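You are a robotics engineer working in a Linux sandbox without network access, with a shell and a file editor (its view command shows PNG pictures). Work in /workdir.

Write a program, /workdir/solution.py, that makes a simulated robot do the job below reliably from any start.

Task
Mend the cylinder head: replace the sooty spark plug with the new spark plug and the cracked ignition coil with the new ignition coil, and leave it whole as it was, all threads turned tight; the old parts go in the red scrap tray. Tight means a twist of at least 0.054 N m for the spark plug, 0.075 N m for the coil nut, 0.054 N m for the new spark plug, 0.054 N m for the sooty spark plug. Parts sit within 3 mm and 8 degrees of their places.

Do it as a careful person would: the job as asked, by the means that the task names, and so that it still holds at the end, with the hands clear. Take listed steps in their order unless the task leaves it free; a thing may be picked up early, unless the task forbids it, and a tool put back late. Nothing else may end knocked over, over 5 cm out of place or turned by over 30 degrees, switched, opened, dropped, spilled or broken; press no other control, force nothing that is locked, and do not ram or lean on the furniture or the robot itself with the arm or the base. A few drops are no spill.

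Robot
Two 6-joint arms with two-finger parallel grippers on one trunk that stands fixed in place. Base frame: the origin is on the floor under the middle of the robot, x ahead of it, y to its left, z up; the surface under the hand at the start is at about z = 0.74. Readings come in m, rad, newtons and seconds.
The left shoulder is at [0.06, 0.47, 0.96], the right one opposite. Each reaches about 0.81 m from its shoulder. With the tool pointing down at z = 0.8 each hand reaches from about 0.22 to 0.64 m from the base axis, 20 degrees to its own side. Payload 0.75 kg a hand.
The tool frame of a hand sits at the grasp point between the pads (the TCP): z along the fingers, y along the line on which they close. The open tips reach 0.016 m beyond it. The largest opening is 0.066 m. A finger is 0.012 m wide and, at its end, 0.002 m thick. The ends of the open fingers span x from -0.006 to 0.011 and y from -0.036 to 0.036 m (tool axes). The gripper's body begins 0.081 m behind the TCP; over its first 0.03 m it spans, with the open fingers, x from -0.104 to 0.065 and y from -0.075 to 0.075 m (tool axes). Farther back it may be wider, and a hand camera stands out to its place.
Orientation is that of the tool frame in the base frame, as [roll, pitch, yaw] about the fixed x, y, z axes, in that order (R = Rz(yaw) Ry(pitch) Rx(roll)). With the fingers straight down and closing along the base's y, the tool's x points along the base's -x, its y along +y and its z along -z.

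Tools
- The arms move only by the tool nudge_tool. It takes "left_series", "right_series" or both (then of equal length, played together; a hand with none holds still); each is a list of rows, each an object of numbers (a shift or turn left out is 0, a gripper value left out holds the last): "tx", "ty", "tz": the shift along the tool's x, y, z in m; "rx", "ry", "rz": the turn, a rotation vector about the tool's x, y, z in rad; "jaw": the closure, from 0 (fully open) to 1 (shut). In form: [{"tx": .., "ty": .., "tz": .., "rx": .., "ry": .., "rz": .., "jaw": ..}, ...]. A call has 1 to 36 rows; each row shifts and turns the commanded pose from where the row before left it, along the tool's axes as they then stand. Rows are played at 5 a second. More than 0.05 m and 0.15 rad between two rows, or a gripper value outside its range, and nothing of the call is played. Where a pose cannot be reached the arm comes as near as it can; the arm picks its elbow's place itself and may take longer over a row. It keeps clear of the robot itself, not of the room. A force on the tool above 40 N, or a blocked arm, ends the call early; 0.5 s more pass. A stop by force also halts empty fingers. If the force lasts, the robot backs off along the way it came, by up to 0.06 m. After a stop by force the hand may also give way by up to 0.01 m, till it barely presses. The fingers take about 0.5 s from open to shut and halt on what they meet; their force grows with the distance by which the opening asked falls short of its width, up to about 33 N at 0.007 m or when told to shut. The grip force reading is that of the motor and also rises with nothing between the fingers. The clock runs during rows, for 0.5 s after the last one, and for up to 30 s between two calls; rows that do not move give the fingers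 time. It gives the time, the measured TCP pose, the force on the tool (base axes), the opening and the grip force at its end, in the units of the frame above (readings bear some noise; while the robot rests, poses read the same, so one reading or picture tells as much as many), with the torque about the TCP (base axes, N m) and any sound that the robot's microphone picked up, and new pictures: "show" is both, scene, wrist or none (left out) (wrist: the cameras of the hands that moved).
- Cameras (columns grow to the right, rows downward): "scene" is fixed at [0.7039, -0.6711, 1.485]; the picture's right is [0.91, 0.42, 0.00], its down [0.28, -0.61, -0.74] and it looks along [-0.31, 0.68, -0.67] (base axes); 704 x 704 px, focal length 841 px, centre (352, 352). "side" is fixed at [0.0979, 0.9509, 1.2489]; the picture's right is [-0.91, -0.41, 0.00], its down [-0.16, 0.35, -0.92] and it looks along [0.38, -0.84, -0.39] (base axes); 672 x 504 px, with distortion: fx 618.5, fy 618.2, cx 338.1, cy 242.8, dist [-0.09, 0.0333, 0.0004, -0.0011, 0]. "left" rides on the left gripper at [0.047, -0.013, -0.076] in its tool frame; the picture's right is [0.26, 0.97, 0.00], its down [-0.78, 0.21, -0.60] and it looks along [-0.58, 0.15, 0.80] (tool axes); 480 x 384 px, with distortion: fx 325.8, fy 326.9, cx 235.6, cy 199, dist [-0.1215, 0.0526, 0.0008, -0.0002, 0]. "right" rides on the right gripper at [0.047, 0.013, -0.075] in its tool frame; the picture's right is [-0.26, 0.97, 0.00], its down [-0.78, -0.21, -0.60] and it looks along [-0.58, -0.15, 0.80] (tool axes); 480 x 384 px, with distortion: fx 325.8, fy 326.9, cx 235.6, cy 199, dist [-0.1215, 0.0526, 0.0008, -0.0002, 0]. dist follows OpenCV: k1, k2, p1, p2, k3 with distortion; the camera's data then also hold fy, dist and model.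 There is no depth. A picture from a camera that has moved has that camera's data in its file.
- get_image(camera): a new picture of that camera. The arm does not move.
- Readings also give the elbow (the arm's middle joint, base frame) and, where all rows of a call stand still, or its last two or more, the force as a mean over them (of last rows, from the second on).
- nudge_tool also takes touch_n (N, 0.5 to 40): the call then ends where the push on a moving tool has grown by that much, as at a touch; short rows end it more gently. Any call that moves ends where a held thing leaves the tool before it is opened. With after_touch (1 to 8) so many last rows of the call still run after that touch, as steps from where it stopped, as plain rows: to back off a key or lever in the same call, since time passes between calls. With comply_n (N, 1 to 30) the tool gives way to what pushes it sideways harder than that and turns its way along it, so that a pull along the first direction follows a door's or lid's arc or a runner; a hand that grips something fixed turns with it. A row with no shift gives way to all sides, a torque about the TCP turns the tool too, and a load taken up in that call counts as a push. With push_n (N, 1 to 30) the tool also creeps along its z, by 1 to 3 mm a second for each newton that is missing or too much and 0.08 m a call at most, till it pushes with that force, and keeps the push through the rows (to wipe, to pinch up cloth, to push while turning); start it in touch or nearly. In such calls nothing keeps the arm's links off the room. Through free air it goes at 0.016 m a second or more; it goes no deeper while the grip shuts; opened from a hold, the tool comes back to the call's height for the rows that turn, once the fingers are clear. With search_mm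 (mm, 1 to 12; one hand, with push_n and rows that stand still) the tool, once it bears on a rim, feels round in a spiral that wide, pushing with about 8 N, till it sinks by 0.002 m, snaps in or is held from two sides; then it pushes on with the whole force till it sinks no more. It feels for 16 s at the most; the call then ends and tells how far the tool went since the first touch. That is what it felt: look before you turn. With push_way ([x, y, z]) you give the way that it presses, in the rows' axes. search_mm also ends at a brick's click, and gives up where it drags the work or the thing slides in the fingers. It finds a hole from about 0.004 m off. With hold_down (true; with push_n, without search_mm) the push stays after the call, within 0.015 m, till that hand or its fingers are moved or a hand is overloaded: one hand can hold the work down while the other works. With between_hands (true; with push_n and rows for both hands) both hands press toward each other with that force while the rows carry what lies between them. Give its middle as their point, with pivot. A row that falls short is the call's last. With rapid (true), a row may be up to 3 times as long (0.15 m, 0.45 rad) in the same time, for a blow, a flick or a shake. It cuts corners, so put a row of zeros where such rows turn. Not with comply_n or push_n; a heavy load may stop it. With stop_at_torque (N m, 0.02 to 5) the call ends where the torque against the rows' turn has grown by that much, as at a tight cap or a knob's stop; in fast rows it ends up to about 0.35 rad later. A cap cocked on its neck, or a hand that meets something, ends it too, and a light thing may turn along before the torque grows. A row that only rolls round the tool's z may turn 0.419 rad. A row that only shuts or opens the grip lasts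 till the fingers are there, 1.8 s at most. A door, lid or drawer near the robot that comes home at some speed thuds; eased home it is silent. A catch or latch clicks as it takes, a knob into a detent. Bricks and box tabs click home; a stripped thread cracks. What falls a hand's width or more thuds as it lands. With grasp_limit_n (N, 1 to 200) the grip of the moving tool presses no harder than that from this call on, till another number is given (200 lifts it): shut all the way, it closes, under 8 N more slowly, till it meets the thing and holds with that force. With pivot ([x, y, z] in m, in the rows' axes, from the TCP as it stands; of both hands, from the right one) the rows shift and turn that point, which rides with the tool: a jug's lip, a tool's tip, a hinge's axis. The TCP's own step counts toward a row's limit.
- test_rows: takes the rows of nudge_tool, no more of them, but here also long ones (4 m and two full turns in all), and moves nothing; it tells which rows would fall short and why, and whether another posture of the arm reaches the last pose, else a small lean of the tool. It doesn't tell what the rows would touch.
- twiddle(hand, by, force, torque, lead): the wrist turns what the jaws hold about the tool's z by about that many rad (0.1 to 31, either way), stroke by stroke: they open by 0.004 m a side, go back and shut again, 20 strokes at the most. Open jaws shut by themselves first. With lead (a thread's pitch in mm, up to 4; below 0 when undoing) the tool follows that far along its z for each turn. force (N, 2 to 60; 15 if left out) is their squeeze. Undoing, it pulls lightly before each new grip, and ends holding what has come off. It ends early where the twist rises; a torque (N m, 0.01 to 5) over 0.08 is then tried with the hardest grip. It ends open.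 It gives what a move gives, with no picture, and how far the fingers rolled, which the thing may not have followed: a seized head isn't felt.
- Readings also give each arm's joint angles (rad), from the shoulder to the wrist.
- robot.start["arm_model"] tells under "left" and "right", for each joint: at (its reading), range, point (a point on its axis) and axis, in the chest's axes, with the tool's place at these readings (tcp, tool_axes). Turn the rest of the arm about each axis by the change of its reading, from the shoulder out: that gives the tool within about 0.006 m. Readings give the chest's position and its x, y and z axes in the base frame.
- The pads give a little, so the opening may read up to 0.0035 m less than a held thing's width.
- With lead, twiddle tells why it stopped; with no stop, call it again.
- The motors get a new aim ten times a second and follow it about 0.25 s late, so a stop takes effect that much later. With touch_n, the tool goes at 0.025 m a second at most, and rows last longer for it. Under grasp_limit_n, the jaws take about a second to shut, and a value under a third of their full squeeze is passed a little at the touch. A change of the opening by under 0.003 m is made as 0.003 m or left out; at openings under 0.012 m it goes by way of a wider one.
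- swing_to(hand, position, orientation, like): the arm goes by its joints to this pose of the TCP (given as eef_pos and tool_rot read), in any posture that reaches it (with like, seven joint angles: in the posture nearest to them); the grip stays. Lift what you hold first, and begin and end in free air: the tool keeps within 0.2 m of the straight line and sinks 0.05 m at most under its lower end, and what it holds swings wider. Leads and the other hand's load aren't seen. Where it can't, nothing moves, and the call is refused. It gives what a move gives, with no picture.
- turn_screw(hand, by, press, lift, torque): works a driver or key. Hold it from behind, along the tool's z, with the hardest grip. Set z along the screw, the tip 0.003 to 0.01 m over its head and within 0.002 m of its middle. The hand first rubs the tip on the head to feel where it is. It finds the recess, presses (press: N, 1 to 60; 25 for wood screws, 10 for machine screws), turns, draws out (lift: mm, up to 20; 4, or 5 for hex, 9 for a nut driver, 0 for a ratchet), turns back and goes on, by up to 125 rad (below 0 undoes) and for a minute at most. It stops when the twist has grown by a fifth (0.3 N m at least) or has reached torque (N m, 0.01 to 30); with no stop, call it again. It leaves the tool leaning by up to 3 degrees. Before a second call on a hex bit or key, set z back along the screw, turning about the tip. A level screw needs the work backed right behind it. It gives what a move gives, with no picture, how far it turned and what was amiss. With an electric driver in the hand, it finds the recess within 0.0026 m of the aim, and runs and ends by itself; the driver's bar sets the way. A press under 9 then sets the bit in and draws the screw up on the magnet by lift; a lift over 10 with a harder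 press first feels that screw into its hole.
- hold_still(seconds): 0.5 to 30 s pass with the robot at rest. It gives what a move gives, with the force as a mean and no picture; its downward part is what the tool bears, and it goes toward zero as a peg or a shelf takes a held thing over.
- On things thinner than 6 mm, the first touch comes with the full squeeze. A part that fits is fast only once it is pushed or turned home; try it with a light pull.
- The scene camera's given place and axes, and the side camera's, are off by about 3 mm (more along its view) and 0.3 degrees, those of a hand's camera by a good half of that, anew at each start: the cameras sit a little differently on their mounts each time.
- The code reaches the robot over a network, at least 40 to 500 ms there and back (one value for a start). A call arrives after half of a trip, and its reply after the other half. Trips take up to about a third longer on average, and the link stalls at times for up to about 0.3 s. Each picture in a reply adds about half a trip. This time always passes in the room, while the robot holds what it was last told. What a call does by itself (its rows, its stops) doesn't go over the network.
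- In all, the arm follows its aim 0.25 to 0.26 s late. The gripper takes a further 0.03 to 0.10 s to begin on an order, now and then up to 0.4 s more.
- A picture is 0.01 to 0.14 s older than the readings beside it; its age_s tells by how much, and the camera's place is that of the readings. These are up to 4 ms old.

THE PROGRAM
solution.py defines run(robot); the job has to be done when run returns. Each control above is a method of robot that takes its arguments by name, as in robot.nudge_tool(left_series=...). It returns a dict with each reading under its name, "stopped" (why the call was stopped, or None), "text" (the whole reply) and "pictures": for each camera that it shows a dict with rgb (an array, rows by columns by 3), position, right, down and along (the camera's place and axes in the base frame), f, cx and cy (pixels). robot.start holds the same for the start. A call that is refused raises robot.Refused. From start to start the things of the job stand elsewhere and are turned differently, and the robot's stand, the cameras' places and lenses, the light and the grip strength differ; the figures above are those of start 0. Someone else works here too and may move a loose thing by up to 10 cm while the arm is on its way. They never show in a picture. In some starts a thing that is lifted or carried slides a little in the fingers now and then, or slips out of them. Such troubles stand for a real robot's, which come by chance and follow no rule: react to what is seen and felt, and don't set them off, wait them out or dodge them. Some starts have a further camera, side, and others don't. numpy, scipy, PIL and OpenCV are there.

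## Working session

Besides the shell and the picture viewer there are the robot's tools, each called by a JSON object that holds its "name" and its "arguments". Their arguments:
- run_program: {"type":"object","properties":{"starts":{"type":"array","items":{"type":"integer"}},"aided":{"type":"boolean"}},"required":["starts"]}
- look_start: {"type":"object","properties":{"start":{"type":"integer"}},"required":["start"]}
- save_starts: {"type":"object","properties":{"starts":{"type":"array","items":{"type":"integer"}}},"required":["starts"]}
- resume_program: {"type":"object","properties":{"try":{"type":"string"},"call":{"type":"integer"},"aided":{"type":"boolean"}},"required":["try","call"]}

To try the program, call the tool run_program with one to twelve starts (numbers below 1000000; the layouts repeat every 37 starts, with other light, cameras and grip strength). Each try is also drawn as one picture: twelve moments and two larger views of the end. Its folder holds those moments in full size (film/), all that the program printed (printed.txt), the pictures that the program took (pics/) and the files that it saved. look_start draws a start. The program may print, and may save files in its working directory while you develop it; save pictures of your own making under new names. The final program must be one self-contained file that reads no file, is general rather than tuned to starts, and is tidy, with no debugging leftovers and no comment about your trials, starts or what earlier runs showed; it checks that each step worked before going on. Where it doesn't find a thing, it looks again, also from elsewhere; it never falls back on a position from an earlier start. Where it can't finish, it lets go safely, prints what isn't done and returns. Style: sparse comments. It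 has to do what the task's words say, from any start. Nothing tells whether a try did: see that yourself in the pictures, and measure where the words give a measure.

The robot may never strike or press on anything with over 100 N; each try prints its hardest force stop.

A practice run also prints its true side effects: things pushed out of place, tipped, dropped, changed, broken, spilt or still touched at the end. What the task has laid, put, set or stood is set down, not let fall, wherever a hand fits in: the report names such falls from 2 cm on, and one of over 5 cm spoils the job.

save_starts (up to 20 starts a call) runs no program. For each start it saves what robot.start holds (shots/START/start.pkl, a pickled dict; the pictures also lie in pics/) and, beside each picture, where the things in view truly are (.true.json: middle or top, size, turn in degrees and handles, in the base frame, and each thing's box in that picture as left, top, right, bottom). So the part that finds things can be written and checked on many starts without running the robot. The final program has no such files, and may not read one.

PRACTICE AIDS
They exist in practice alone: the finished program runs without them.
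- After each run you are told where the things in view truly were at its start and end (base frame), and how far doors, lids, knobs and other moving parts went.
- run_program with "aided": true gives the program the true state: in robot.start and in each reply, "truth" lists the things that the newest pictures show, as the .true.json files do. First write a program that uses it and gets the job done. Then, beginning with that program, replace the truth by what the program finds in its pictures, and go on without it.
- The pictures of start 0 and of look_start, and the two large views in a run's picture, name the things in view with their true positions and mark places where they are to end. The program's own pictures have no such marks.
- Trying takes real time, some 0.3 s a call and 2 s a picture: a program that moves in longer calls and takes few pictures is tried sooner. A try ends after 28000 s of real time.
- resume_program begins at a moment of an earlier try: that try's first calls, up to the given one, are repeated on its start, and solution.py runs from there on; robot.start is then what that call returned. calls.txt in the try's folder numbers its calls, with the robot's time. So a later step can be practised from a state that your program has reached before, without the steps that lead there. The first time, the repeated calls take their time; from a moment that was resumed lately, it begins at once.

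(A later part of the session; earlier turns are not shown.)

```bash
cd /workdir && cat src/c_arm.py
```

```text
class Trouble(Exception):
    """A step that could not be done."""


def downward(at, yaw=0.0, lean=(0, 0, 0)):
    """Tool pose with the fingers down and the hand camera towards the robot at yaw 0, then leant by a rotation vector."""
    return frame(at, (frame(turn=lean) @ frame(turn=yaw * Z))[:3, :3] @ np.diag([-1.0, 1, -1]))


def between(a, b, share):
    step = frame(turn=share * rotvec(inv(a) @ b))
    return frame(a[:3, 3] + share * (b[:3, 3] - a[:3, 3]), (a @ step)[:3, :3])


def raised(pose, height):
    return frame(height * Z) @ pose


def backed(pose, distance):
    return pose @ frame(-distance * Z)


def tilt(pose):
    return np.arccos(np.clip(pose[2, 2], -1, 1))


def lowest(pose, points):
    return apply(pose, points)[:, 2].min()


def outside(points, low, high):
    """Distance of points from a box, below zero inside it."""
    beyond = np.maximum(np.array(low) - points, points - np.array(high))
    return length(beyond.clip(0)) + beyond.max(-1).clip(max=0)


def heading(pose):
    return np.arctan2(pose[1, 0], pose[0, 0])


def headed(pose, yaw):
    return pose @ frame(turn=(yaw - heading(pose)) * Z)


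class Arm:
    """One arm. Its poses are true ones in the work frame, from the readings and what its camera has shown."""

    STRAY = spread(0.4, 0.12)
    OPEN = 0.066
    USUAL = np.array([0.9, 0.2, 1.35, 0, 1.6, 0])
    STIFFNESS = np.array([60, 165, 125, 20, 55, 10])
    SCATTER = np.array([1, 3, 3, 1.5, 2, 1.5]) * 1e-3

    def __init__(self, robot, side):
        self.robot, self.side = robot, side
        start = robot.start
        model = start["arm_model"][side]
        self.joints = [k for k, (low, high) in enumerate(model["range"]) if high > low]
        chest = frame(start["chest position"], np.transpose(start["chest axes"]))
        self.zero, self.limits = (np.array(model[key])[self.joints] for key in ("at", "range"))
        self.pivots = apply(chest, model["point"])[self.joints]
        self.axes = unit(np.array(model["axis"])[self.joints] @ chest[:3, :3].T)
        self.home = chest @ frame(model["tcp"], Rotation.from_matrix(np.transpose(model["tool_axes"])).as_matrix())
        self.held = self.other = None
        self.read(start)
        # Friction leaves each joint in a band about its command: the band's middle, and its width against the usual one.
        self.aim, self.band = self.q, np.tile([0.0, 1.0], (6, 1))
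        self.band_cov = np.array([np.diag([2 * scatter, 0.3]) ** 2 for scatter in self.SCATTER])
        self.base = np.eye(4)
        picture = start["pictures"][side]
        axes = Rotation.from_matrix(np.transpose([picture[key] for key in ("right", "down", "along")])).as_matrix()
        self.nominal_mount = inv(self.reading) @ frame(picture["position"], axes)
        # Errors of the joints' zeros, the base in the work frame, the camera's mount and the pose of the moment.
        self.errors = np.zeros(24)
        self.cov = block_diag(np.diag(np.array([25, 8, 8, 50, 25, 45]) ** 2 * 1e-6),
                              spread((20, 20, 5), (0.3, 0.3, 4)), spread(2, 0.25), self.STRAY)

    def forward(self, q):
        pose, axes, pivots = np.eye(4), [], []
        for turn, axis, pivot in zip(Rotation.from_rotvec(self.axes * (q - self.zero)[:, None]).as_matrix(), self.axes, self.pivots):
            axes.append(pose[:3, :3] @ axis)
            pivots.append(apply(pose, pivot))
            pose = pose @ frame(pivot - turn @ pivot, turn)
        pose = pose @ self.home
        return pose, np.vstack([np.cross(axes, pose[:3, 3] - pivots).T, np.transpose(axes)])

    def inverse(self, goal, q):
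        scale = np.array([1, 1, 1, 0.2, 0.2, 0.2])
        for _ in range(60):
            pose, jacobian = self.forward(q)
            miss = scale * np.r_[goal[:3, 3] - pose[:3, 3], rotvec(goal @ inv(pose))]
            if length(miss) < 2e-6:
                return q
            jacobian = jacobian * scale[:, None]
            step = np.linalg.solve(jacobian.T @ jacobian + 1e-5 * np.eye(6), jacobian.T @ miss)
            q = np.clip(q + step * min(1, 0.3 / np.abs(step).max()), *self.limits.T)
        return None

    def read(self, reply):
        self.reply = reply
        self.reading = frame(reply[self.side + "_eef_pos"], Rotation.from_euler("xyz", reply[self.side + "_tool_rot"]).as_matrix())
        q = np.array(reply[self.side + "_joint angles"])[self.joints]
        exact = self.inverse(self.reading, q)
        self.q = q if exact is None else exact
        self.gap = reply[self.side + "_finger_gap"]
        self.force = np.array(reply.get(self.side + "_mean force", reply[self.side + "_wrist_force"]))

    def pose_at(self, q, errors):
        return frame(errors[6:9], errors[9:12]) @ self.base @ self.forward(q + errors[:6])[0] @ frame(errors[18:21], errors[21:])

    def mount_at(self, errors):
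        return frame(errors[12:15], errors[15:18]) @ self.nominal_mount

    @property
    def pose(self):
        return self.pose_at(self.q, self.errors)

    @property
    def camera(self):
        return self.pose @ self.mount_at(self.errors)

    def solve(self, goal, q=None):
        """Joint readings that put the tool at a pose, or None where it is out of easy reach."""
        e = self.errors
        goal = inv(frame(e[6:9], e[9:12]) @ self.base) @ goal @ inv(frame(e[18:21], e[21:]))
        q = self.inverse(goal, (self.q if q is None else q) + e[:6])
        if q is None:
            return None
        q = q - e[:6]
        room = np.array([0.05, 0.05, 0.2, 0.05, 0.05, 0.05])
        return q if ((q > self.limits[:, 0] + room) & (q < self.limits[:, 1] - room)).all() else None

    def posture(self, goal):
        """The arm's usual joint angles for a pose, or None where there are none or the wrist would be nearly straight."""
        q = self.solve(goal, self.USUAL)
        return q if q is not None and q[4] > 0.25 and abs(q[3]) < 1.7 and abs(q[5]) < 2.85 else None

    def reaches(self, *goals, gap=OPEN):
        """Whether the arm can take these poses clear of its stand, and come to the last of them from the height of its travels."""
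        postures = (self.posture(goal) for goal in (*goals, raised(goals[-1], max(0.25 - goals[-1][2, 3], 0))))
        return all(q is not None and STAND.distance(apply(self.forward(q)[0], hand_points(gap))).min() > 0.006 for q in postures)

    def learn(self, pose_of, view, shape, least=0.45, **options):
        """Fit a shape whose pose in the camera's frame depends on the errors, and refine them by it."""
        prior = pose_of(self.errors)
        slope = np.array([twist(inv(prior) @ pose_of(self.errors + 1e-6 * e)) for e in np.eye(24)]).T / 1e-6
        cov = slope @ self.cov @ slope.T + spread(0.05, 0.02)
        fit = Fit([view], shape, view.pose @ prior, cov, **options)
        if fit.quality >= least:
            gain = self.cov @ slope.T @ np.linalg.inv(cov)
            for _ in range(3):
                self.errors = self.errors + gain @ twist(inv(view.pose @ pose_of(self.errors)) @ fit.pose)
            self.cov = self.cov - gain @ (cov - fit.cov) @ gain.T
        return fit

    def send(self, rows, aim, **options):
        """Play rows that take the joints' commands to these angles. False if stopped early."""
        before = self.pose
        try:
            reply = self.robot.nudge_tool(**{self.side + "_series": rows}, **options)
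        except self.robot.Refused as refusal:
            raise Trouble("a move was refused: %s" % refusal)
        self.read(reply)
        self.other.read(reply)
        free = not reply["stopped"] and "out of reach" not in reply["text"]
        self.aim = aim if free else self.q
        moved = twist(inv(before) @ self.pose)
        way = length(moved[:3]) + 0.1 * length(moved[3:5]) + 0.02 * abs(moved[5])
        self.band_cov[:, 0, 0] += self.SCATTER ** 2 * (min(0.05 + way / 0.1, 2) + 2 * (not free))
        fade = np.r_[np.ones(18), np.full(6, 0.97 * np.exp(-way / 0.06))]
        self.errors = self.errors * fade
        self.cov = self.cov * np.outer(fade, fade)
        self.cov[18:, 18:] += (1 - fade[-1] ** 2) * self.STRAY
        for arm in (self, self.other):
            if arm.held and arm.gap < 0.002:
                raise Trouble("the %s slipped out of the fingers" % arm.give_up("lost").name)
        return free

    def play(self, q):
        """By how much friction usually keeps each joint behind its command. It grows with the load."""
        lever = np.abs(self.forward(q)[1][2]).clip(0.1)
        return np.array([1.5, 32 * lever[1], 28 * lever[2], 2.5, 4.3, 3]) * 1e-3

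    def lead(self, q, way):
        return self.band[:, 0] + way * self.band[:, 1] * self.play(q)

    def opening(self, gap):
        return {"jaw": float(np.clip(1 - gap / self.OPEN, 0, 1))}

    @staticmethod
    def roll(angle, pace=0.415):
        marks = np.r_[np.arange(0, abs(angle), pace), abs(angle)]
        return [{"rz": float(step)} for step in np.sign(angle) * np.diff(marks)]

    def spin(self, rows, **options):
        """Rows that only roll the hand and work the jaws. False if stopped early."""
        return self.send(rows, self.aim + sum(row.get("rz", 0) for row in rows) * np.eye(6)[5], **options)

    def jaw(self, gap, **options):
        self.spin([self.opening(gap)], **options)

    def path(self, goals, pace, swing=False):
        """Joint angles for each row through these poses, on straight lines or by the joints, slowing at both ends."""
        path, pose = [self.q], self.pose
        for goal in goals:
            change = twist(inv(pose) @ goal)
            first, last = path[-1], self.posture(goal) if swing else path[-1]
            if last is None:
                return None
            count = max(length(change[:3]) / pace, length(change[3:5]) / 0.09, abs(change[5]) / 0.1, np.abs(last - first).max() / 0.08)
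            for share in np.linspace(0, 1, int(count) + 2)[1:]:
                share -= 0.04 * np.sin(2 * np.pi * share)
                path.append(first + share * (last - first) if swing else self.solve(between(pose, goal, share), path[-1]))
                if path[-1] is None or np.abs(path[-1] - path[-2]).max() > 0.4:
                    return None
            pose = goal
        return path

    def command(self, aims, gap=None, **options):
        poses = [self.forward(q)[0] for q in [self.aim, *aims]]
        steps = [twist(inv(a) @ b) for a, b in zip(poses, poses[1:])]
        rows = [{key: float(v) for key, v in zip(("tx", "ty", "tz", "rx", "ry", "rz"), step) if abs(v) > 1e-9} for step in steps]
        if gap is not None:
            rows[0].update(self.opening(gap))
        rapid = any(length(step[:3]) > 0.049 or length(step[3:]) > 0.149 for step in steps)
        return self.send(rows, aims[-1], rapid=bool(rapid), **options)

    def follow(self, path, feel=False, **options):
        """Go through these joint angles, leading each joint by its play. In free air it ends with the commands centred."""
        way, aims = np.zeros(6), []
        for a, b in zip(path, path[1:]):
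            way = np.clip(way + (b - a) / 0.001, -1, 1)
            aims.append(b + self.lead(b, way))
        if feel:
            return self.command(aims + [aims[-1]] * 3, **options)
        if not self.command(aims + [aims[-1]] * 2 + [path[-1] + self.lead(path[-1], 0)], **options):
            return False
        for k in np.flatnonzero(np.abs(way) == 1) if length(self.force) < 7 else ():
            slope = np.array([1, way[k] * self.play(self.q)[k]])
            variance = slope @ self.band_cov[k] @ slope + self.SCATTER[k] ** 2
            gain = self.band_cov[k] @ slope / variance
            self.band[k] += gain * np.clip(path[-1][k] - self.q[k], -3 * variance ** 0.5, 3 * variance ** 0.5)
            self.band_cov[k] -= np.outer(gain, gain) * variance
        return True

    def move(self, *goals, pace=0.03, swing=False, show="none", **options):
        """Go through these poses. False if stopped early."""
        path = self.path(goals, pace, swing)
        if path is None:
            raise Trouble("a pose is out of reach")
        while len(path) > 34:
            if not self.follow(path[:25], **options):
                return False
            path = [self.q] + path[25:]
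        return self.follow(path, show=show, **options)

    def miss(self, goal):
        return np.r_[goal[:3, 3] - self.pose[:3, 3], rotvec(goal @ inv(self.pose))]

    def trim(self, goal, across=0.7, along=1.3, ahead=0.0):
        """Bring a point ahead of the TCP within so many mm of its goal, sparing the joints with much play."""
        limits = np.array([across * MM, across * MM, along * MM, 1.4 * DEG, 1.4 * DEG, DEG])
        wanted = goal @ frame(ahead * Z)

        def miss(q):
            pose = self.pose_at(q, self.errors) @ frame(ahead * Z)
            return np.r_[wanted[:3, 3] - pose[:3, 3], rotvec(wanted @ inv(pose))] / limits

        for _ in range(6):
            now = miss(self.q)
            if np.abs(now).max() < 1:
                return
            slope = np.array([now - miss(self.q + 1e-5 * e) for e in np.eye(6)]).T / 1e-5
            for spared in ([1, 2], [1], [2], []):
                joints = np.delete(np.eye(6), spared, 0)
                step = np.linalg.lstsq(slope @ joints.T, now, rcond=None)[0] @ joints
                if np.abs(now - slope @ step).max() < 0.85:
                    break
            if not self.follow([self.q, self.q + step * min(1, 0.12 / np.abs(step).max())]) or length(self.force) > 9:
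                return

    def lower(self, goal, early=0.0, late=0.012):
        """Feel down for a rest in short steps. Returns how far above the pose the tool bears on it, or None."""
        for height in np.arange(early - 0.004, -late - 0.001, -0.003):
            free = self.move(raised(goal, height), pace=0.004, feel=True)
            above = -self.miss(goal)[2]
            if not free or self.force[2] > 8 or (self.force[2] > 5 and above > height + 0.0015):
                return above
        return None

    def press(self, force):
        """Push straight down with about this force, on what the tool touches."""
        torque = -force * self.forward(self.q)[1][2]
        aim = self.q + self.lead(self.q, np.clip(torque / 0.5, -1, 1)) + torque / self.STIFFNESS
        return self.command([(self.aim + aim) / 2] + [aim] * 4)

    def ease(self):
        self.command([self.q + self.lead(self.q, 0)])

    def torque(self):
        """The torque with which the hand turns its load clockwise."""
        return self.reply[self.side + "_ft_torque"][2]

    def fingers(self):
        return Shape(finger_solids(self.gap)), self.pose

    def bare_view(self, things=()):
        if self.side not in self.reply.get("pictures", {}):
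            self.reply = dict(self.reply, pictures=self.robot.get_image(camera=self.side)["pictures"])
        return View(self.reply["pictures"][self.side], self.camera, things)

    def view(self, things=()):
        """What the camera shows now, knowing of the fingers, what they hold, and these things."""
        held = [(self.held.shape, self.pose @ self.held.pose)] if self.held else []
        return self.bare_view([self.fingers(), *held, *things])

    def see_held(self, things=()):
        """Fit the held part, which may have slid down or swung between the pads."""
        part, hand, pads = self.held, self.pose, frame(0.012 * Z)
        cov = hinged(part.pose, pads, spread((0.6, 0.3, 2.5), (0.3, 1, 0.5)))
        view = self.bare_view([self.fingers(), *things])
        slips = [raised(hand, -slide * MM) for slide in (0, -3, 3, 6, 9, 12, 15)]
        slips += [hand @ pads @ frame(turn=swing * DEG * Y) @ inv(pads) for swing in (5, -5, 10, -10, 17, -17)]
        before, score = part.pose, 0.45
        for handicap, slip in zip([0] + [0.06] * len(slips), slips):
            fit = Fit([view], part.shape, slip @ before, cov, reach=6)
            if fit.quality - handicap > score:
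                part.pose, score = inv(hand) @ fit.pose, fit.quality - handicap
            if score > 0.66:
                break

    def footprint(self, mask, dark, half, height, known=None):
        """The likeliest pose of an oblong of one colour on the bench and the share of it that shows; a known pose is favoured."""
        cell, view = 0.003, self.view()
        xs, ys = (view.eye[k] + np.arange(-150, 151) * cell for k in (0, 1))
        cells = np.stack([*np.meshgrid(xs, ys), np.full((301, 301), height)], -1)
        pixels = np.where(unit(cells - view.eye) @ view.pose[:3, 2:3] > 0.7, view.pixel(cells), -9).astype(np.float32)
        votes = cv2.remap(np.where(mask, 1, np.where(dark, 0, -1)).astype(np.float32), pixels[..., 0], pixels[..., 1], cv2.INTER_LINEAR)
        hidden = view.render(view.things[1:], pixels.reshape(-1, 2))[1].reshape(votes.shape) >= 0
        votes *= cv2.dilate(hidden.astype(np.uint8), np.ones((5, 5), np.uint8)) == 0

        def stamp(places):
            beyond = outside(places, -half, half)
            return (np.where(beyond < 0, 1, np.where(beyond < 5 * cell, -1, 0)) * cell ** 2 / (4 * half.prod())).astype(np.float32)

        reach = int(length(half) / cell) + 6
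        grid = np.stack(np.meshgrid(*[np.arange(-reach, reach + 1) * cell] * 2), -1)
        best, share = known, -1 if known is None else 1.25 * (votes * stamp(apply(inv(known), cells)[..., :2])).sum()
        for yaw in np.arange(-90, 90, 5) * DEG:
            score = cv2.filter2D(votes, -1, stamp(grid @ frame(turn=yaw * Z)[:2, :2]), borderType=cv2.BORDER_CONSTANT)
            row, column = np.unravel_index(score.argmax(), score.shape)
            if score.max() > share:
                best, share = frame((xs[column], ys[row], 0), yaw * Z), score.max()
        return best, share

    def go(self, *goals, **options):
        if not self.move(*goals, **options):
            raise Trouble("the arm was stopped on its way: %s" % (self.reply["stopped"] or "out of reach"))

    def travel(self, goal, **options):
        """Go to a pose over everything on the bench."""
        pose, body = self.pose, hand_points(self.gap)
        if self.held:
            body = np.vstack([body, apply(self.held.pose, self.held.shape.points)])
        steps = [between(pose, goal, share) for share in np.linspace(0, 1, 20)]
        swept = np.vstack([apply(step, body) - step[2, 3] * Z for step in steps])
        over_head = outside(swept[:, :2], (-0.05, -0.05), (0.095, 0.22)) < 0.05
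        height = (np.where(over_head, 0.178, 0.09) - swept[:, 2]).max()
        goals = [raised(p, height - p[2, 3]) for p in (pose, goal) if p[2, 3] < height - 0.003] + [goal]
        path = self.path(goals, 0.03)
        if path is None or path[-1][4] < 0:
            start, end = (raised(p, max(0.19 - swept[:, 2].min() - p[2, 3], 0)) for p in (pose, goal))
            self.go(start)
            self.go(end, swing=True)
            goals = [goal]
        self.go(*goals, **options)

    def grips(self, width):
        return -0.0035 < self.gap - width < 0.004

    def hold(self, part):
        self.held, part.pose, part.place = part, inv(self.pose) @ part.pose, "hand"

    def take(self, part, width):
        """Shut the fingers on a part; True where something of its width is between them."""
        self.jaw(0)
        if self.grips(width):
            self.hold(part)
        return self.held is part

    def give_up(self, place):
        part, self.held = self.held, None
        part.pose, part.place = self.pose @ part.pose, place
        return part

    def release(self, place):
        self.give_up(place)
        self.ease()
        self.jaw(self.gap + 0.016)

    def back_off(self):
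        """Draw the hand back from whatever it may touch."""
        if not self.held:
            self.jaw(max(self.gap + 0.008, 0.016))
        for goal in (raised(self.pose, 0.04), backed(self.pose, 0.04))[::1 if self.held else -1]:
            if self.path([goal], 0.01) and self.move(goal, pace=0.01):
                return

    def calibrate(self):
        """Find how the camera sits on the hand from the fingers' outline at three openings, beginning with each in turn."""
        errors, cov = self.errors, self.cov
        for _ in range(3):
            looks, results = [], []
            for gap in (0.024, 0.045, self.OPEN):
                self.jaw(gap, show="wrist")
                looks.append((self.bare_view(), self.fingers()[0]))
            for first, reach in itertools.product(range(3), (8, 14)):
                self.errors, self.cov = errors, cov
                fits = []
                for look in looks[first:] + looks[:first]:
                    wide = {"search": 24, "reach": reach} if self.errors is errors else {}
                    fits.append(self.learn(lambda e: inv(self.mount_at(e)), *look, least=0.7, **wide))
                results.append((np.mean([fit.quality for fit in fits]), self.errors, self.cov))
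            quality, self.errors, self.cov = max(results, key=lambda result: result[0])
            if quality > 0.82:
                return
            self.spin(self.roll(0.9 if self.q[5] < 1 else -1.8))
        raise Trouble("the %s camera does not show the fingers clearly" % self.side)
```

```bash
cd /workdir && cat src/f_handling.py src/g_job.py
```

```text
Grasp = collections.namedtuple("Grasp", "pose width gap")


def from_above(part):
    return Grasp(part.grip, part.width, part.width + 0.012)


class Handling(Search):
    """Taking loose parts up, passing them on and putting them down."""

    def holds(self, part, depth, level=0):
        """Tool poses that have a part between the pads with the fingertips so far beyond its middle, each with its width and a key."""
        for index, (at, turns, width) in enumerate(part.kind.holds):
            for turn, swing in itertools.product(turns or level + np.arange(0, 360, 15), range(-180, 180, 10)):
                pose = downward(np.array(at) * MM, turn * DEG) @ frame(turn=swing * DEG * Y) @ frame((-0.003, 0, depth - FINGERTIP))
                yield pose, width * MM, (index, swing)

    def grasps(self, part, scene):
        """Ways to take a part as it lies, each with a cost and a key that like grasps share."""
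        level = np.arctan2(part.pose[2, 1], part.pose[2, 0]) / DEG
        holds = [hold for hold in self.holds(part, 0.006, level) if tilt(part.pose @ hold[0]) > 125 * DEG]
        for spare in (0.012, 0.005):
            hands = [hand_points(width + spare) for _, width, _ in holds]
            tips = [apply(part.pose @ pose, hand[hand[:, 2] > 0.015]) for (pose, _, _), hand in zip(holds, hands)]
            for (pose, width, key), room in zip(holds, clearance(np.vstack(tips), scene).reshape(len(holds), -1).min(1)):
                tool = part.pose @ pose
                short = max(0.001 - room, 0) / -tool[2, 2]
                if short < 0.005:
                    cost = (np.pi - tilt(tool)) ** 2 + abs(tool[2, 1]) + 0.05 * key[0] + 50 * short - 60 * spare
                    yield cost, key, Grasp(backed(pose, short), width, width + spare)

    def can_take(self, arm, part, grasp, scene):
        pose, hand = part.pose @ grasp.pose, hand_points(grasp.gap)
        hover = backed(pose, 0.03)
        return (part.shape.distance(apply(grasp.pose, hand_points(grasp.width + 0.003))).min() > 0
                and all(is_clear(backed(pose, way), hand, [(part.shape, part.pose)] + scene) for way in (0, 0.01, 0.02, 0.03))
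                and all(is_clear(raised(start, way), hand, scene) for start in (pose, hover) for way in (0.02, 0.05, 0.09))
                and arm.reaches(pose, hover, gap=grasp.gap))

    def passing(self, part, hold, gap):
        """Where the right hand offers a part so held, and the left hand's pose on the part, or None."""
        giver, options, scene = inv(hold), [], self.scene(part)
        for taker, width, (_, swing) in self.holds(part, 0.0085):
            up, left = -unit(giver[:3, 2] + taker[:3, 2]), unit(giver[:3, 2] - taker[:3, 2])
            pose = frame(self.from_base(0.3, 0, 0.97), [np.cross(left, up), left, up]) @ frame(-apply(taker, 0.007 * Z))
            angle = np.arccos(np.clip(giver[:3, 2] @ taker[:3, 2], -1, 1))
            if 84 * DEG < angle < 125 * DEG:
                cost = abs(angle - 90 * DEG) + 0.5 * abs(np.cos(swing * DEG)) + 0.2 * ((pose @ giver)[0, 0] - (pose @ taker)[1, 0])
                options.append((cost, pose, taker, width))
        hand, other = hand_points(Arm.OPEN), Shape(hand_solids(gap + 0.016))
        for _, pose, taker, width in sorted(options, key=lambda option: option[0]):
            closing, offer = hand_points(width + 0.003), pose @ giver
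            obstacles = [(other, offer), (part.shape, pose)]
            if (part.shape.distance(apply(taker, closing)).min() > 0 and is_clear(pose @ taker, closing, obstacles[:1], 0.004)
                    and all(is_clear(backed(pose @ taker, way), hand, obstacles, 0.004) for way in (0, 0.015, 0.035))
                    and all(is_clear(pose @ tool, hand, scene, 0.01) for tool in (giver, taker))
                    and self.right.reaches(offer, backed(offer, 0.05)) and self.left.reaches(pose @ taker, backed(pose @ taker, 0.08))):
                return offer, taker
        return None

    def hand_over(self):
        """Pass the right hand's part to the left one."""
        right, left, part = self.right, self.left, self.right.held
        self.stand_by(left)
        right.travel(downward((min(self.from_base(0.3, 0, 0)[0], -0.06), 0, 0.25)), show="wrist")
        right.see_held()
        meeting = self.passing(part, part.pose, right.gap)
        if meeting is None:
            raise Trouble("the %s cannot be passed on as it is held" % part.name)
        offer, taker = meeting
        right.go(offer, swing=True, show="wrist")
        right.see_held()
        pose = right.pose @ part.pose
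        left.go(backed(pose @ taker, 0.08), swing=True, gap=Arm.OPEN)
        left.go(backed(pose @ taker, 0.035), show="wrist")
        both = Shape(part.solids + placed(finger_solids(right.gap), inv(part.pose)))
        fit = Fit([left.view()], both, pose, spread(4, 1.5), search=20, reach=8)
        if fit.quality > 0.5:
            pose = fit.pose
        left.go(pose @ taker, pace=0.01)
        left.trim(pose @ taker, across=1.5, along=2)
        left.jaw(0)
        if left.gap < 0.005:
            raise Trouble("the left hand missed the " + part.name)
        right.give_up("hand")
        part.pose = pose
        left.hold(part)
        right.jaw(right.gap + 0.016)
        right.go(backed(right.pose, 0.05), pace=0.02)

    def leans(self, part, hold):
        """Leans of the hand at which a part so held may be let go, the best first, each with a cost."""
        options = []
        for lean in np.arange(-70, 71, 10) * DEG:
            pose = downward((0, 0, 0)) @ frame(turn=lean * Y) @ hold
            if part.scrap:
                cost = 20 * (apply(pose, part.shape.middle)[2] - lowest(pose, part.shape.points))
            else:
                cost = tilt(pose) if tilt(pose) < part.kind.steady else 3 + 2 * abs(tilt(pose) - 95 * DEG)
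            options.append((cost + 0.5 * lean ** 2, lean))
        return sorted(options)

    def spots(self, arm, part, upright, scene):
        """Where an arm may put a part: in the tray, in the block, or on a free piece of the bench beside the head."""
        if arm is self.left:
            spots = apply(self.tray, [(0, y, TRAY_FLOOR) for y in (0.035, -0.035)])
            others = [other.middle for other in self.parts if other.place == "tray"]
            return sorted(spots, key=lambda spot: -sum(length(spot - other) for other in others))
        if part is self.new_plug and upright:
            return [apply(self.block, part.hole[:3, 3])]
        grid = np.array(list(itertools.product(np.arange(0.24, 0.47, 0.02), np.arange(-0.52, 0.11, 0.02), [0])))
        spots = apply(self.base, grid) * [1, 1, 0]
        room = np.min([3 * (grid[:, 0] - 0.22)] + [shape.distance(apply(inv(at), spots + 0.002 * Z)) for shape, at in scene], axis=0)
        cramped = length(grid[:, :2] - arm.pivots[0, :2]) < 0.3
        near_edge = (0.33 - grid[:, 0]).clip(0)
        cost = 0.1 * length(spots) + (spots[:, 1] > -0.1) + cramped + 0.5 * near_edge - room.clip(max=0.08 if upright else 0.18)
        return spots[np.argsort(cost)[[0, 3, 9, 20, 35, 55]]]

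    def placing(self, arm, part, hold, gap, lean, scene):
        """A tool pose of this lean that puts a part down in a clear place, from where it can be taken again, or None."""
        tool = downward((0, 0, 0)) @ frame(turn=lean * Y)
        upright = tilt(tool @ hold) < part.kind.steady
        if tilt(tool @ hold) < 6 * DEG:
            tool = frame(turn=np.cross((tool @ hold)[:3, 2], Z)) @ tool
        hand, points = hand_points(gap + 0.016), apply(tool @ hold, part.shape.points)
        tool = frame(-np.r_[(points.min(0) + points.max(0))[:2] / 2, points[:, 2].min()]) @ tool
        lifts = [lift for lift in (0, 0.002, 0.004) if is_clear(raised(tool, lift), hand, [])]
        regrips = [tool @ hold @ part.grip] if part is self.new_coil else []
        if not part.scrap and not upright:
            regrips = [downward(tool[:3, 3] * [1, 1, 0] + 0.03 * Z) @ frame(turn=side * 45 * DEG * Y) for side in (1, -1)]
        yaws = sorted(range(-165, 180, 15), key=lambda yaw: abs(abs(yaw) - 90 * (len(regrips) == 2)))
        for spot, yaw in itertools.product(self.spots(arm, part, upright, scene), yaws) if lifts else ():
            outward = self.to_base(spot) - arm.pivots[0]
            place = frame(spot + (lifts[0] + 0.0002) * Z, (np.arctan2(outward[1], outward[0]) + yaw * DEG) * Z)
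            goals = [place @ pose for pose in (*regrips, tool, backed(tool, 0.03), raised(tool, 0.04))]
            if all(is_clear(goal, hand, scene) for goal in goals) and arm.reaches(*goals, gap=gap + 0.016):
                return place @ tool
        return None

    def plan(self, arm, part):
        """The grasp by which an arm can best take a part up and be rid of it again, or None."""
        scene, passed = self.scene(part), part.scrap and arm is self.right
        grasps = list(self.grasps(part, scene))
        options = [(cost + more, index, lean) for index, (cost, _, grasp) in enumerate(grasps)
                   for more, lean in ([(0, 0)] if passed else self.leans(part, inv(grasp.pose)))]
        takes, fruitless = {}, set()
        for _, index, lean in sorted(options):
            _, key, grasp = grasps[index]
            if (key, lean) in fruitless or len(fruitless) > 40:
                continue
            if index not in takes:
                takes[index] = self.can_take(arm, part, grasp, scene)
            if takes[index]:
                hold = inv(grasp.pose)
                riddance = self.passing(part, hold, grasp.width) if passed else self.placing(arm, part, hold, grasp.width, lean, scene)
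                if riddance is not None:
                    return grasp
                fruitless.add((key, lean))
        return None

    def reach_for(self, arm, grip, gap, look, hover):
        """Bring the open fingers round a part, steered by what the camera shows on the way."""
        arm.travel(backed(grip(), hover), gap=gap, show="wrist")
        for _ in range(6):
            look()
            off = twist(inv(arm.pose) @ grip())
            if length(off[:2]) < 0.005 and length(off[3:]) < 10 * DEG:
                arm.trim(backed(grip(), hover - 0.002), across=1, along=4)
                if arm.move(grip(), pace=0.007) and arm.force[2] < 6:
                    return arm.trim(grip())
                arm.go(backed(arm.pose, 0.01))
            goal = backed(grip(), hover)
            (arm.go if length(arm.miss(goal)[:3]) < 0.03 else arm.travel)(goal, show="wrist")
        raise Trouble("the fingers did not get round a part")

    def pick(self, arm, part, grasp):
        """Take up a part from the block or from where it lies."""
        def grip():
            return (self.in_block(part) if part.place == "block" else part.pose) @ grasp.pose

        def look():
            if part.place != "block":
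                return self.refit(arm, part)
            if not self.see_block():
                self.find_block()
                arm.travel(raised(grip(), 0.07), show="wrist")
                return self.see_block()
            return True

        arm.travel(raised(backed(grip(), 0.03), 0.05), gap=Arm.OPEN, pace=0.04, show="wrist")
        if not look():
            raise Trouble("the %s is not where it was" % part.name)
        self.reach_for(arm, grip, grasp.gap + 0.012 * (part.place == "block"), look, hover=0.03)
        part.pose, away = grip() @ inv(grasp.pose), backed if part.place == "block" else raised
        if not arm.take(part, grasp.width):
            raise Trouble("the fingers missed the " + part.name)
        arm.go(away(arm.pose, 0.045), pace=0.008)

    def put_down(self, arm):
        """Set the held part down where it belongs for now."""
        part, to_tray = arm.held, arm is self.left

        def choose():
            scene = self.scene()
            for _, lean in self.leans(part, part.pose):
                pose = self.placing(arm, part, part.pose, arm.gap, lean, scene)
                if pose is not None:
                    return pose
            raise Trouble("there is no room to put the %s down" % part.name)

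        for _ in range(3):
            if to_tray:
                self.find_tray()
            arm.travel(raised(choose(), 0.09), pace=0.04, show="wrist")
            if not to_tray or self.see_tray()[0] is self.tray:
                break
        if arm is self.right:
            self.see_block()
        arm.see_held()
        goal = choose()
        in_block = part is self.new_plug and tilt(goal @ part.pose) < DEG
        arm.travel(raised(goal, 0.03))
        if in_block:
            arm.trim(raised(goal, 0.03), along=3)
        above = arm.lower(goal, early=0.026 if in_block else 0.012)
        if above is None or above > 0.017:
            raise Trouble("the %s did not come to rest where it should" % part.name)
        arm.release("tray" if to_tray else "bench")
        if not to_tray:
            self.accept(part, raised(part.pose, -above))
        arm.go(backed(arm.pose, 0.03), raised(backed(arm.pose, 0.03), 0.02), pace=0.015, show="wrist")

    def recover(self, part):
        """After a mishap: free the hands, find the part, and bring it to where its step can begin again."""
        for arm in (self.left, self.right):
            arm.back_off()
        for _ in range(6):
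            for arm in (self.left, self.right):
                if arm.held:
                    self.stand_by(arm.other)
                    self.put_down(arm)
            if part.scrap and part.place == "tray":
                return
            self.locate(part)
            if part.place in ("head", "block") or (part.scrap and part.place == "tray"):
                return
            if not part.scrap and tilt(part.pose) < DEG and self.can_take(self.right, part, from_above(part), self.scene(part)):
                return
            for arm in [self.left] * part.scrap + [self.right]:
                grasp = self.plan(arm, part)
                if grasp:
                    break
            else:
                raise Trouble("the %s lies where the hands cannot take it" % part.name)
            self.stand_by(arm.other)
            self.pick(arm, part, grasp)
            if part.scrap and self.right.held:
                self.hand_over()
        raise Trouble("the %s could not be set right" % part.name)


class Job(Handling):
    """The steps of the repair."""

    def lifts(self):
        """Pull lightly at what the fingers grip; False where it holds fast."""
        arm = self.right
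        start = arm.pose
        for height in (0.005, 0.009):
            if not arm.move(raised(start, height), pace=0.003, feel=True) or arm.force[2] < -8.5:
                arm.ease()
                return False
        return True

    def wind_back(self, part, height, way):
        """Open the fingers and set them for the next stroke; way is 1 for tightening and -1 for undoing."""
        arm, thread = self.right, part.thread
        part.pose = self.on_seat(part, height, way * thread.sweep / 2)
        grip = part.pose @ part.grip
        first = arm.solve(self.on_seat(part, height) @ part.grip, Arm.USUAL)[5] - way * thread.sweep / 2
        astray = arm.gap < 0.002 or length(arm.miss(grip)[:2]) > 0.0045
        if astray or not arm.spin([arm.opening(thread.gap)] + arm.roll(first - arm.q[5]), show="wrist"):
            arm.jaw(thread.gap + 0.004)
            arm.go(raised(arm.pose, thread.hover), pace=0.008)
            arm.spin(arm.roll(first - arm.q[5]) or [{}])
            return self.reach_for(arm, lambda: grip, thread.gap + 0.002, self.see_head, thread.hover)
        self.see_head()
        arm.trim(grip, across=0.8, along=1.4)

    def strokes(self, part, way, count):
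        """Turn a part by so many strokes. The fingers end shut."""
        arm, thread = self.right, part.thread
        stroke = [arm.opening(0)] + arm.roll(way * thread.sweep)
        arm.spin((stroke + [arm.opening(thread.gap)] + arm.roll(-way * thread.sweep)) * (count - 1) + stroke)

    def misgrip(self, part):
        """By how much the fingers should rise, where the opening shows them on a flange or over the part."""
        if self.right.gap < part.width - 0.003:
            return -0.002
        return 0.001 * (self.right.gap > part.width + 0.0014)

    def withdraw(self, height, **options):
        """Rise, and bring the wrist back from the end of its range."""
        arm = self.right
        arm.go(raised(arm.pose, height), pace=0.015)
        arm.spin(arm.roll(-arm.q[5] * (abs(arm.q[5]) > 1.5)) or [{}], **options)

    def unscrew(self, part):
        arm, thread = self.right, part.thread
        rise, height, misses = PITCH * thread.sweep / (2 * np.pi), min(part.pose[2, 3] - part.seat[2, 3], thread.travel), 0
        grip = self.on_seat(part, height) @ part.grip
        self.reach_for(arm, lambda: grip, thread.gap + 0.002, self.see_head, thread.hover)
        for _ in range(round(2 * thread.travel / rise / thread.batch) + 12):
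            self.wind_back(part, height, -1)
            count = int(np.clip((thread.travel - height) / rise - 0.5, 0, thread.batch))
            self.strokes(part, -1, max(count, 1))
            height = np.clip(height + max(count, 1) * rise + self.misgrip(part), -0.002, thread.travel + 0.001)
            misses = (misses + 1) * (not arm.grips(part.width))
            if misses > 4:
                break
            if count == 0 and not misses:
                in_hand = inv(arm.pose) @ self.on_seat(part, thread.travel, thread.sweep / 2)
                if self.lifts() and arm.grips(part.width):
                    part.pose = arm.pose @ in_hand
                    arm.hold(part)
                    arm.go(raised(arm.pose, 0.015), pace=0.008)
                    return self.withdraw(0.03)
                arm.jaw(thread.gap)
        raise Trouble("the %s did not come off its thread" % part.name)

    def carry_over(self, goal, hover, ahead):
        """Bring the held part over its place, steered by the camera."""
        arm = self.right
        arm.travel(raised(goal(), hover + 0.012), show="wrist")
        for _ in range(3):
            self.see_head()
            arm.see_held([(self.head(), np.eye(4))])
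            if length(arm.miss(raised(goal(), hover))[:3]) < 0.005:
                break
            arm.go(raised(goal(), hover), pace=0.008, show="wrist")
        arm.trim(raised(goal(), hover), across=0.6, along=2.5, ahead=ahead)

    def start_thread(self, part):
        """Set the held part on its thread and turn till it holds against a pull. Returns its height above the seat."""
        arm, thread = self.right, part.thread
        yaw, turn = (thread.sweep / 2, thread.sweep) if part.kind is NUT else (0, thread.sweep / 2)
        for shift in np.array([0, 0, 2.5, -2.5]) * MM:
            def goal():
                return self.on_seat(part, thread.travel, yaw) @ inv(part.pose) @ frame(shift * X)

            self.carry_over(goal, 0.008, part.pose[2, 3])
            if arm.lower(goal(), early=0.002, late=0.014) is not None:
                arm.press(7)
                arm.spin(arm.roll(turn, 0.3))
                gap, in_hand = arm.gap, part.pose
                arm.give_up("head")
                if not self.lifts() or arm.gap < gap - 0.002:
                    return thread.travel - PITCH * turn / (2 * np.pi)
                part.pose = arm.pose @ in_hand
                arm.hold(part)
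                arm.spin(arm.roll(-turn))
        raise Trouble("the %s did not take on its thread" % part.name)

    def feel_seat(self, part, torques):
        """One stroke in short turns, which adds to the readings of the torque; True where the last ones show the part tight."""
        arm, thread = self.right, part.thread
        rows, turned, widest = [arm.opening(0)], 0.0, 0.0
        while True:
            turn = thread.fine if max(torques[-2:]) > 0.055 else min(thread.coarse, thread.sweep - turned)
            if turn < 1e-6 or turned > thread.sweep + 5 * thread.fine or arm.q[5] + turn > arm.limits[5, 1] - 0.03:
                return False
            arm.spin(rows + arm.roll(turn, 0.2) + [{}])
            rows, turned, widest = [], turned + turn, max(widest, arm.gap)
            if not arm.grips(part.width):
                return False
            torques.append(arm.torque())
            if np.mean(torques[-thread.readings:]) >= thread.tight and np.median(torques[-thread.readings:]) > 0.065:
                return True
            if arm.gap < widest - 0.0007:
                return False

    def tighten(self, part, height):
        arm, thread = self.right, part.thread
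        rise, offset, misses, torques = PITCH * thread.sweep / (2 * np.pi), 0.0, 0, [0.0] * thread.readings
        for _ in range(round(2 * thread.travel / rise / thread.batch) + 8):
            self.wind_back(part, max(height, 0) + offset, 1)
            count = int(np.clip(height / rise - 0.2, 0, thread.batch))
            if count:
                self.strokes(part, 1, count)
            elif self.feel_seat(part, torques):
                return arm.jaw(thread.gap)
            height -= max(count, 1) * rise
            offset = np.clip(offset + self.misgrip(part), -0.006, 0.004)
            misses = (misses + 1) * (not arm.grips(part.width))
            if misses > 4:
                break
        raise Trouble("the %s did not come tight" % part.name)

    def pull_coil(self, coil):
        arm = self.right
        self.reach_for(arm, lambda: coil.pose @ coil.grip, 0.046, self.see_head, hover=0.03)
        if not arm.take(coil, coil.width):
            raise Trouble("the fingers missed the " + coil.name)
        start = arm.pose
        arm.move(raised(start, 0.025), pace=0.004)
        arm.go(raised(start, 0.05), pace=0.008)
        if arm.force[2] < -8:
            arm.release("head")
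            raise Trouble("the %s holds fast" % coil.name)

    def push_coil(self, coil):
        """Set the held coil on the plug and push till it snaps home."""
        arm = self.right

        def goal():
            return COIL_SEAT @ inv(coil.pose)

        for _ in range(3):
            self.carry_over(goal, 0.038, 0.06)
            if not arm.move(raised(goal(), 0.016), pace=0.005, show="wrist") or arm.force[2] > 6:
                continue
            self.see_head()
            arm.trim(raised(goal(), 0.015), along=2, ahead=0.02)
            above = arm.lower(raised(goal(), 0.001), early=0.01)
            heard = "snap" in arm.reply["text"]
            for force in (12, 17, 22, 26) if above is not None and above < 0.005 else ():
                if heard or not arm.press(force):
                    break
                heard = "snap" in arm.reply["text"]
            if heard or "snap" in arm.reply["text"]:
                return arm.release("head")
        raise Trouble("the %s did not snap home" % coil.name)

    def take_out(self, part):
        (self.unscrew if part.thread else self.pull_coil)(part)

    def remove(self, part):
        """Take a part off the head: the nut goes on the bench, the old parts go in the tray."""
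        if part.place != "head":
            return
        self.stand_by(self.left)
        self.take_out(part)
        if part.scrap:
            self.hand_over()
            self.put_down(self.left)
            self.stand_by(self.left)
        else:
            self.put_down(self.right)
            if not self.refit(self.right, part) or tilt(part.pose) > DEG:
                raise Trouble("the nut does not stand where it was put")

    def install(self, part):
        self.stand_by(self.left)
        if part.place == "head":
            self.take_out(part)
        else:
            self.pick(self.right, part, from_above(part))
        if part.thread:
            self.tighten(part, self.start_thread(part))
        else:
            self.push_coil(part)
        part.pose = part.seat
        self.withdraw(0.04, show="wrist")
        self.see_head()
        # From above a plug does not show its height, but the coil on it does.
        if part.kind is not PLUG and (self.height_of(part, part.seat, 0.01) or 0) > 0.0025:
            raise Trouble("the %s sits too high" % part.name)

    def insist(self, step, part):
        """Do a step, and after each mishap recover and do it again."""
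        for attempt in range(7):
            try:
                if attempt:
                    self.recover(part)
                return step(part)
            except Trouble as trouble:
                print("Mishap:", trouble)
        raise Trouble("the %s could not be dealt with" % part.name)

    def leave(self):
        """Put down what is held and take the hands away."""
        for arm in (self.left, self.right):
            try:
                if arm.held:
                    self.put_down(arm)
            except Trouble as trouble:
                print("Mishap:", trouble)
            try:
                if arm.held:
                    arm.lower(arm.pose, late=0.25)
                    arm.release("lost")
                arm.back_off()
                if self.base is not None:
                    self.stand_by(arm)
            except Trouble as trouble:
                print("Mishap:", trouble)


def run(robot):
    job = Job(robot)
    steps = [(job.remove, part) for part in (job.nut, job.old_coil, job.old_plug)]
    steps += [(job.install, part) for part in (job.new_plug, job.new_coil, job.nut)]
    try:
        for look in (job.find_head, job.survey_head, job.find_block, job.ready_left, job.find_tray):
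            look()
        while steps:
            job.insist(*steps[0])
            steps.pop(0)
        print("Done: the new spark plug and coil are fitted, the threads are tight, and the old parts lie in the tray.")
    except Trouble as trouble:
        print("Stopped: %s. Not done: %s." % (trouble, ", ".join("%s the %s" % (step.__name__, part.name) for step, part in steps)))
    job.leave()
```

```bash
cd /workdir && ls runs/026_start7018/pics | tail -12; ls runs/026_start7021/pics | grep png | tr '\n' ' '; cat dev/mk.sh; cat dev/x.py; cat dev/tr.sh
```

```text
327_right.json
327_right.png
330_right.json
330_right.png
333_right.json
333_right.png
336_right.json
336_right.png
345_right.json
345_right.png
358_right.json
358_right.png
000_left.png 000_right.png 000_scene.png 000_side.png 004_right.png 005_right.png 006_right.png 007_right.png 009_right.png 010_right.png 012_right.png 013_right.png 015_left.png 016_left.png 018_left.png 019_left.png 021_left.png 022_left.png 025_right.png 031_right.png 035_right.png 039_right.png 043_right.png 046_right.png 050_right.png 054_right.png 057_right.png 061_right.png 068_right.png 083_right.png 094_right.png 095_right.png 106_right.png 112_right.png 114_right.png 115_right.png 117_right.png 118_right.png #!/bin/sh
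cd /workdir; cat src/*.py ${1:+dev/harness.py} $1 > solution.py; python3 -m py_compile solution.py
def run(robot):
    job=begin(robot)
    steps = [(job.remove, part) for part in (job.nut, job.old_coil, job.old_plug)]
    steps += [(job.install, part) for part in (job.new_plug, job.new_coil, job.nut)]
    try:
        try:
            for look in (job.find_head, job.survey_head, job.find_block, job.ready_left, job.find_tray):
                look()
            for name,step in zip('abcdef',steps):
                checkpoint(job,name);job.insist(*step)
            checkpoint(job,'g');print('Done')
        except Trouble as trouble:
            print('Stopped',trouble)
        job.leave()
    finally: end()
#!/bin/sh
# tr.sh RUN FROM TO : condensed trace between two call numbers
awk -v a=$2 -v b=$3 '/^#/{n=substr($1,2)+0} n>=a&&n<=b' /workdir/runs/$1/trace.txt | grep -v "^    at\|^  File\|^Traceback\|^    [a-z_.]*(\|^    raise\|^    return\|^    if \|^ *[~^]" | sed 's/ band .*//; s/  */ /g; s/ T-\?[0-9.]*//; s/\(fit[0-9]* n[0-9]* q[0-9.]*\) d .*/\1/; s/the commanded pose.*the//; s/ [0-9]*r g/ g/' | awk '/^#/{printf "\n%s",$0;next}{printf " |%s",$0}' | cut -c1-${4:-230}; echo
```

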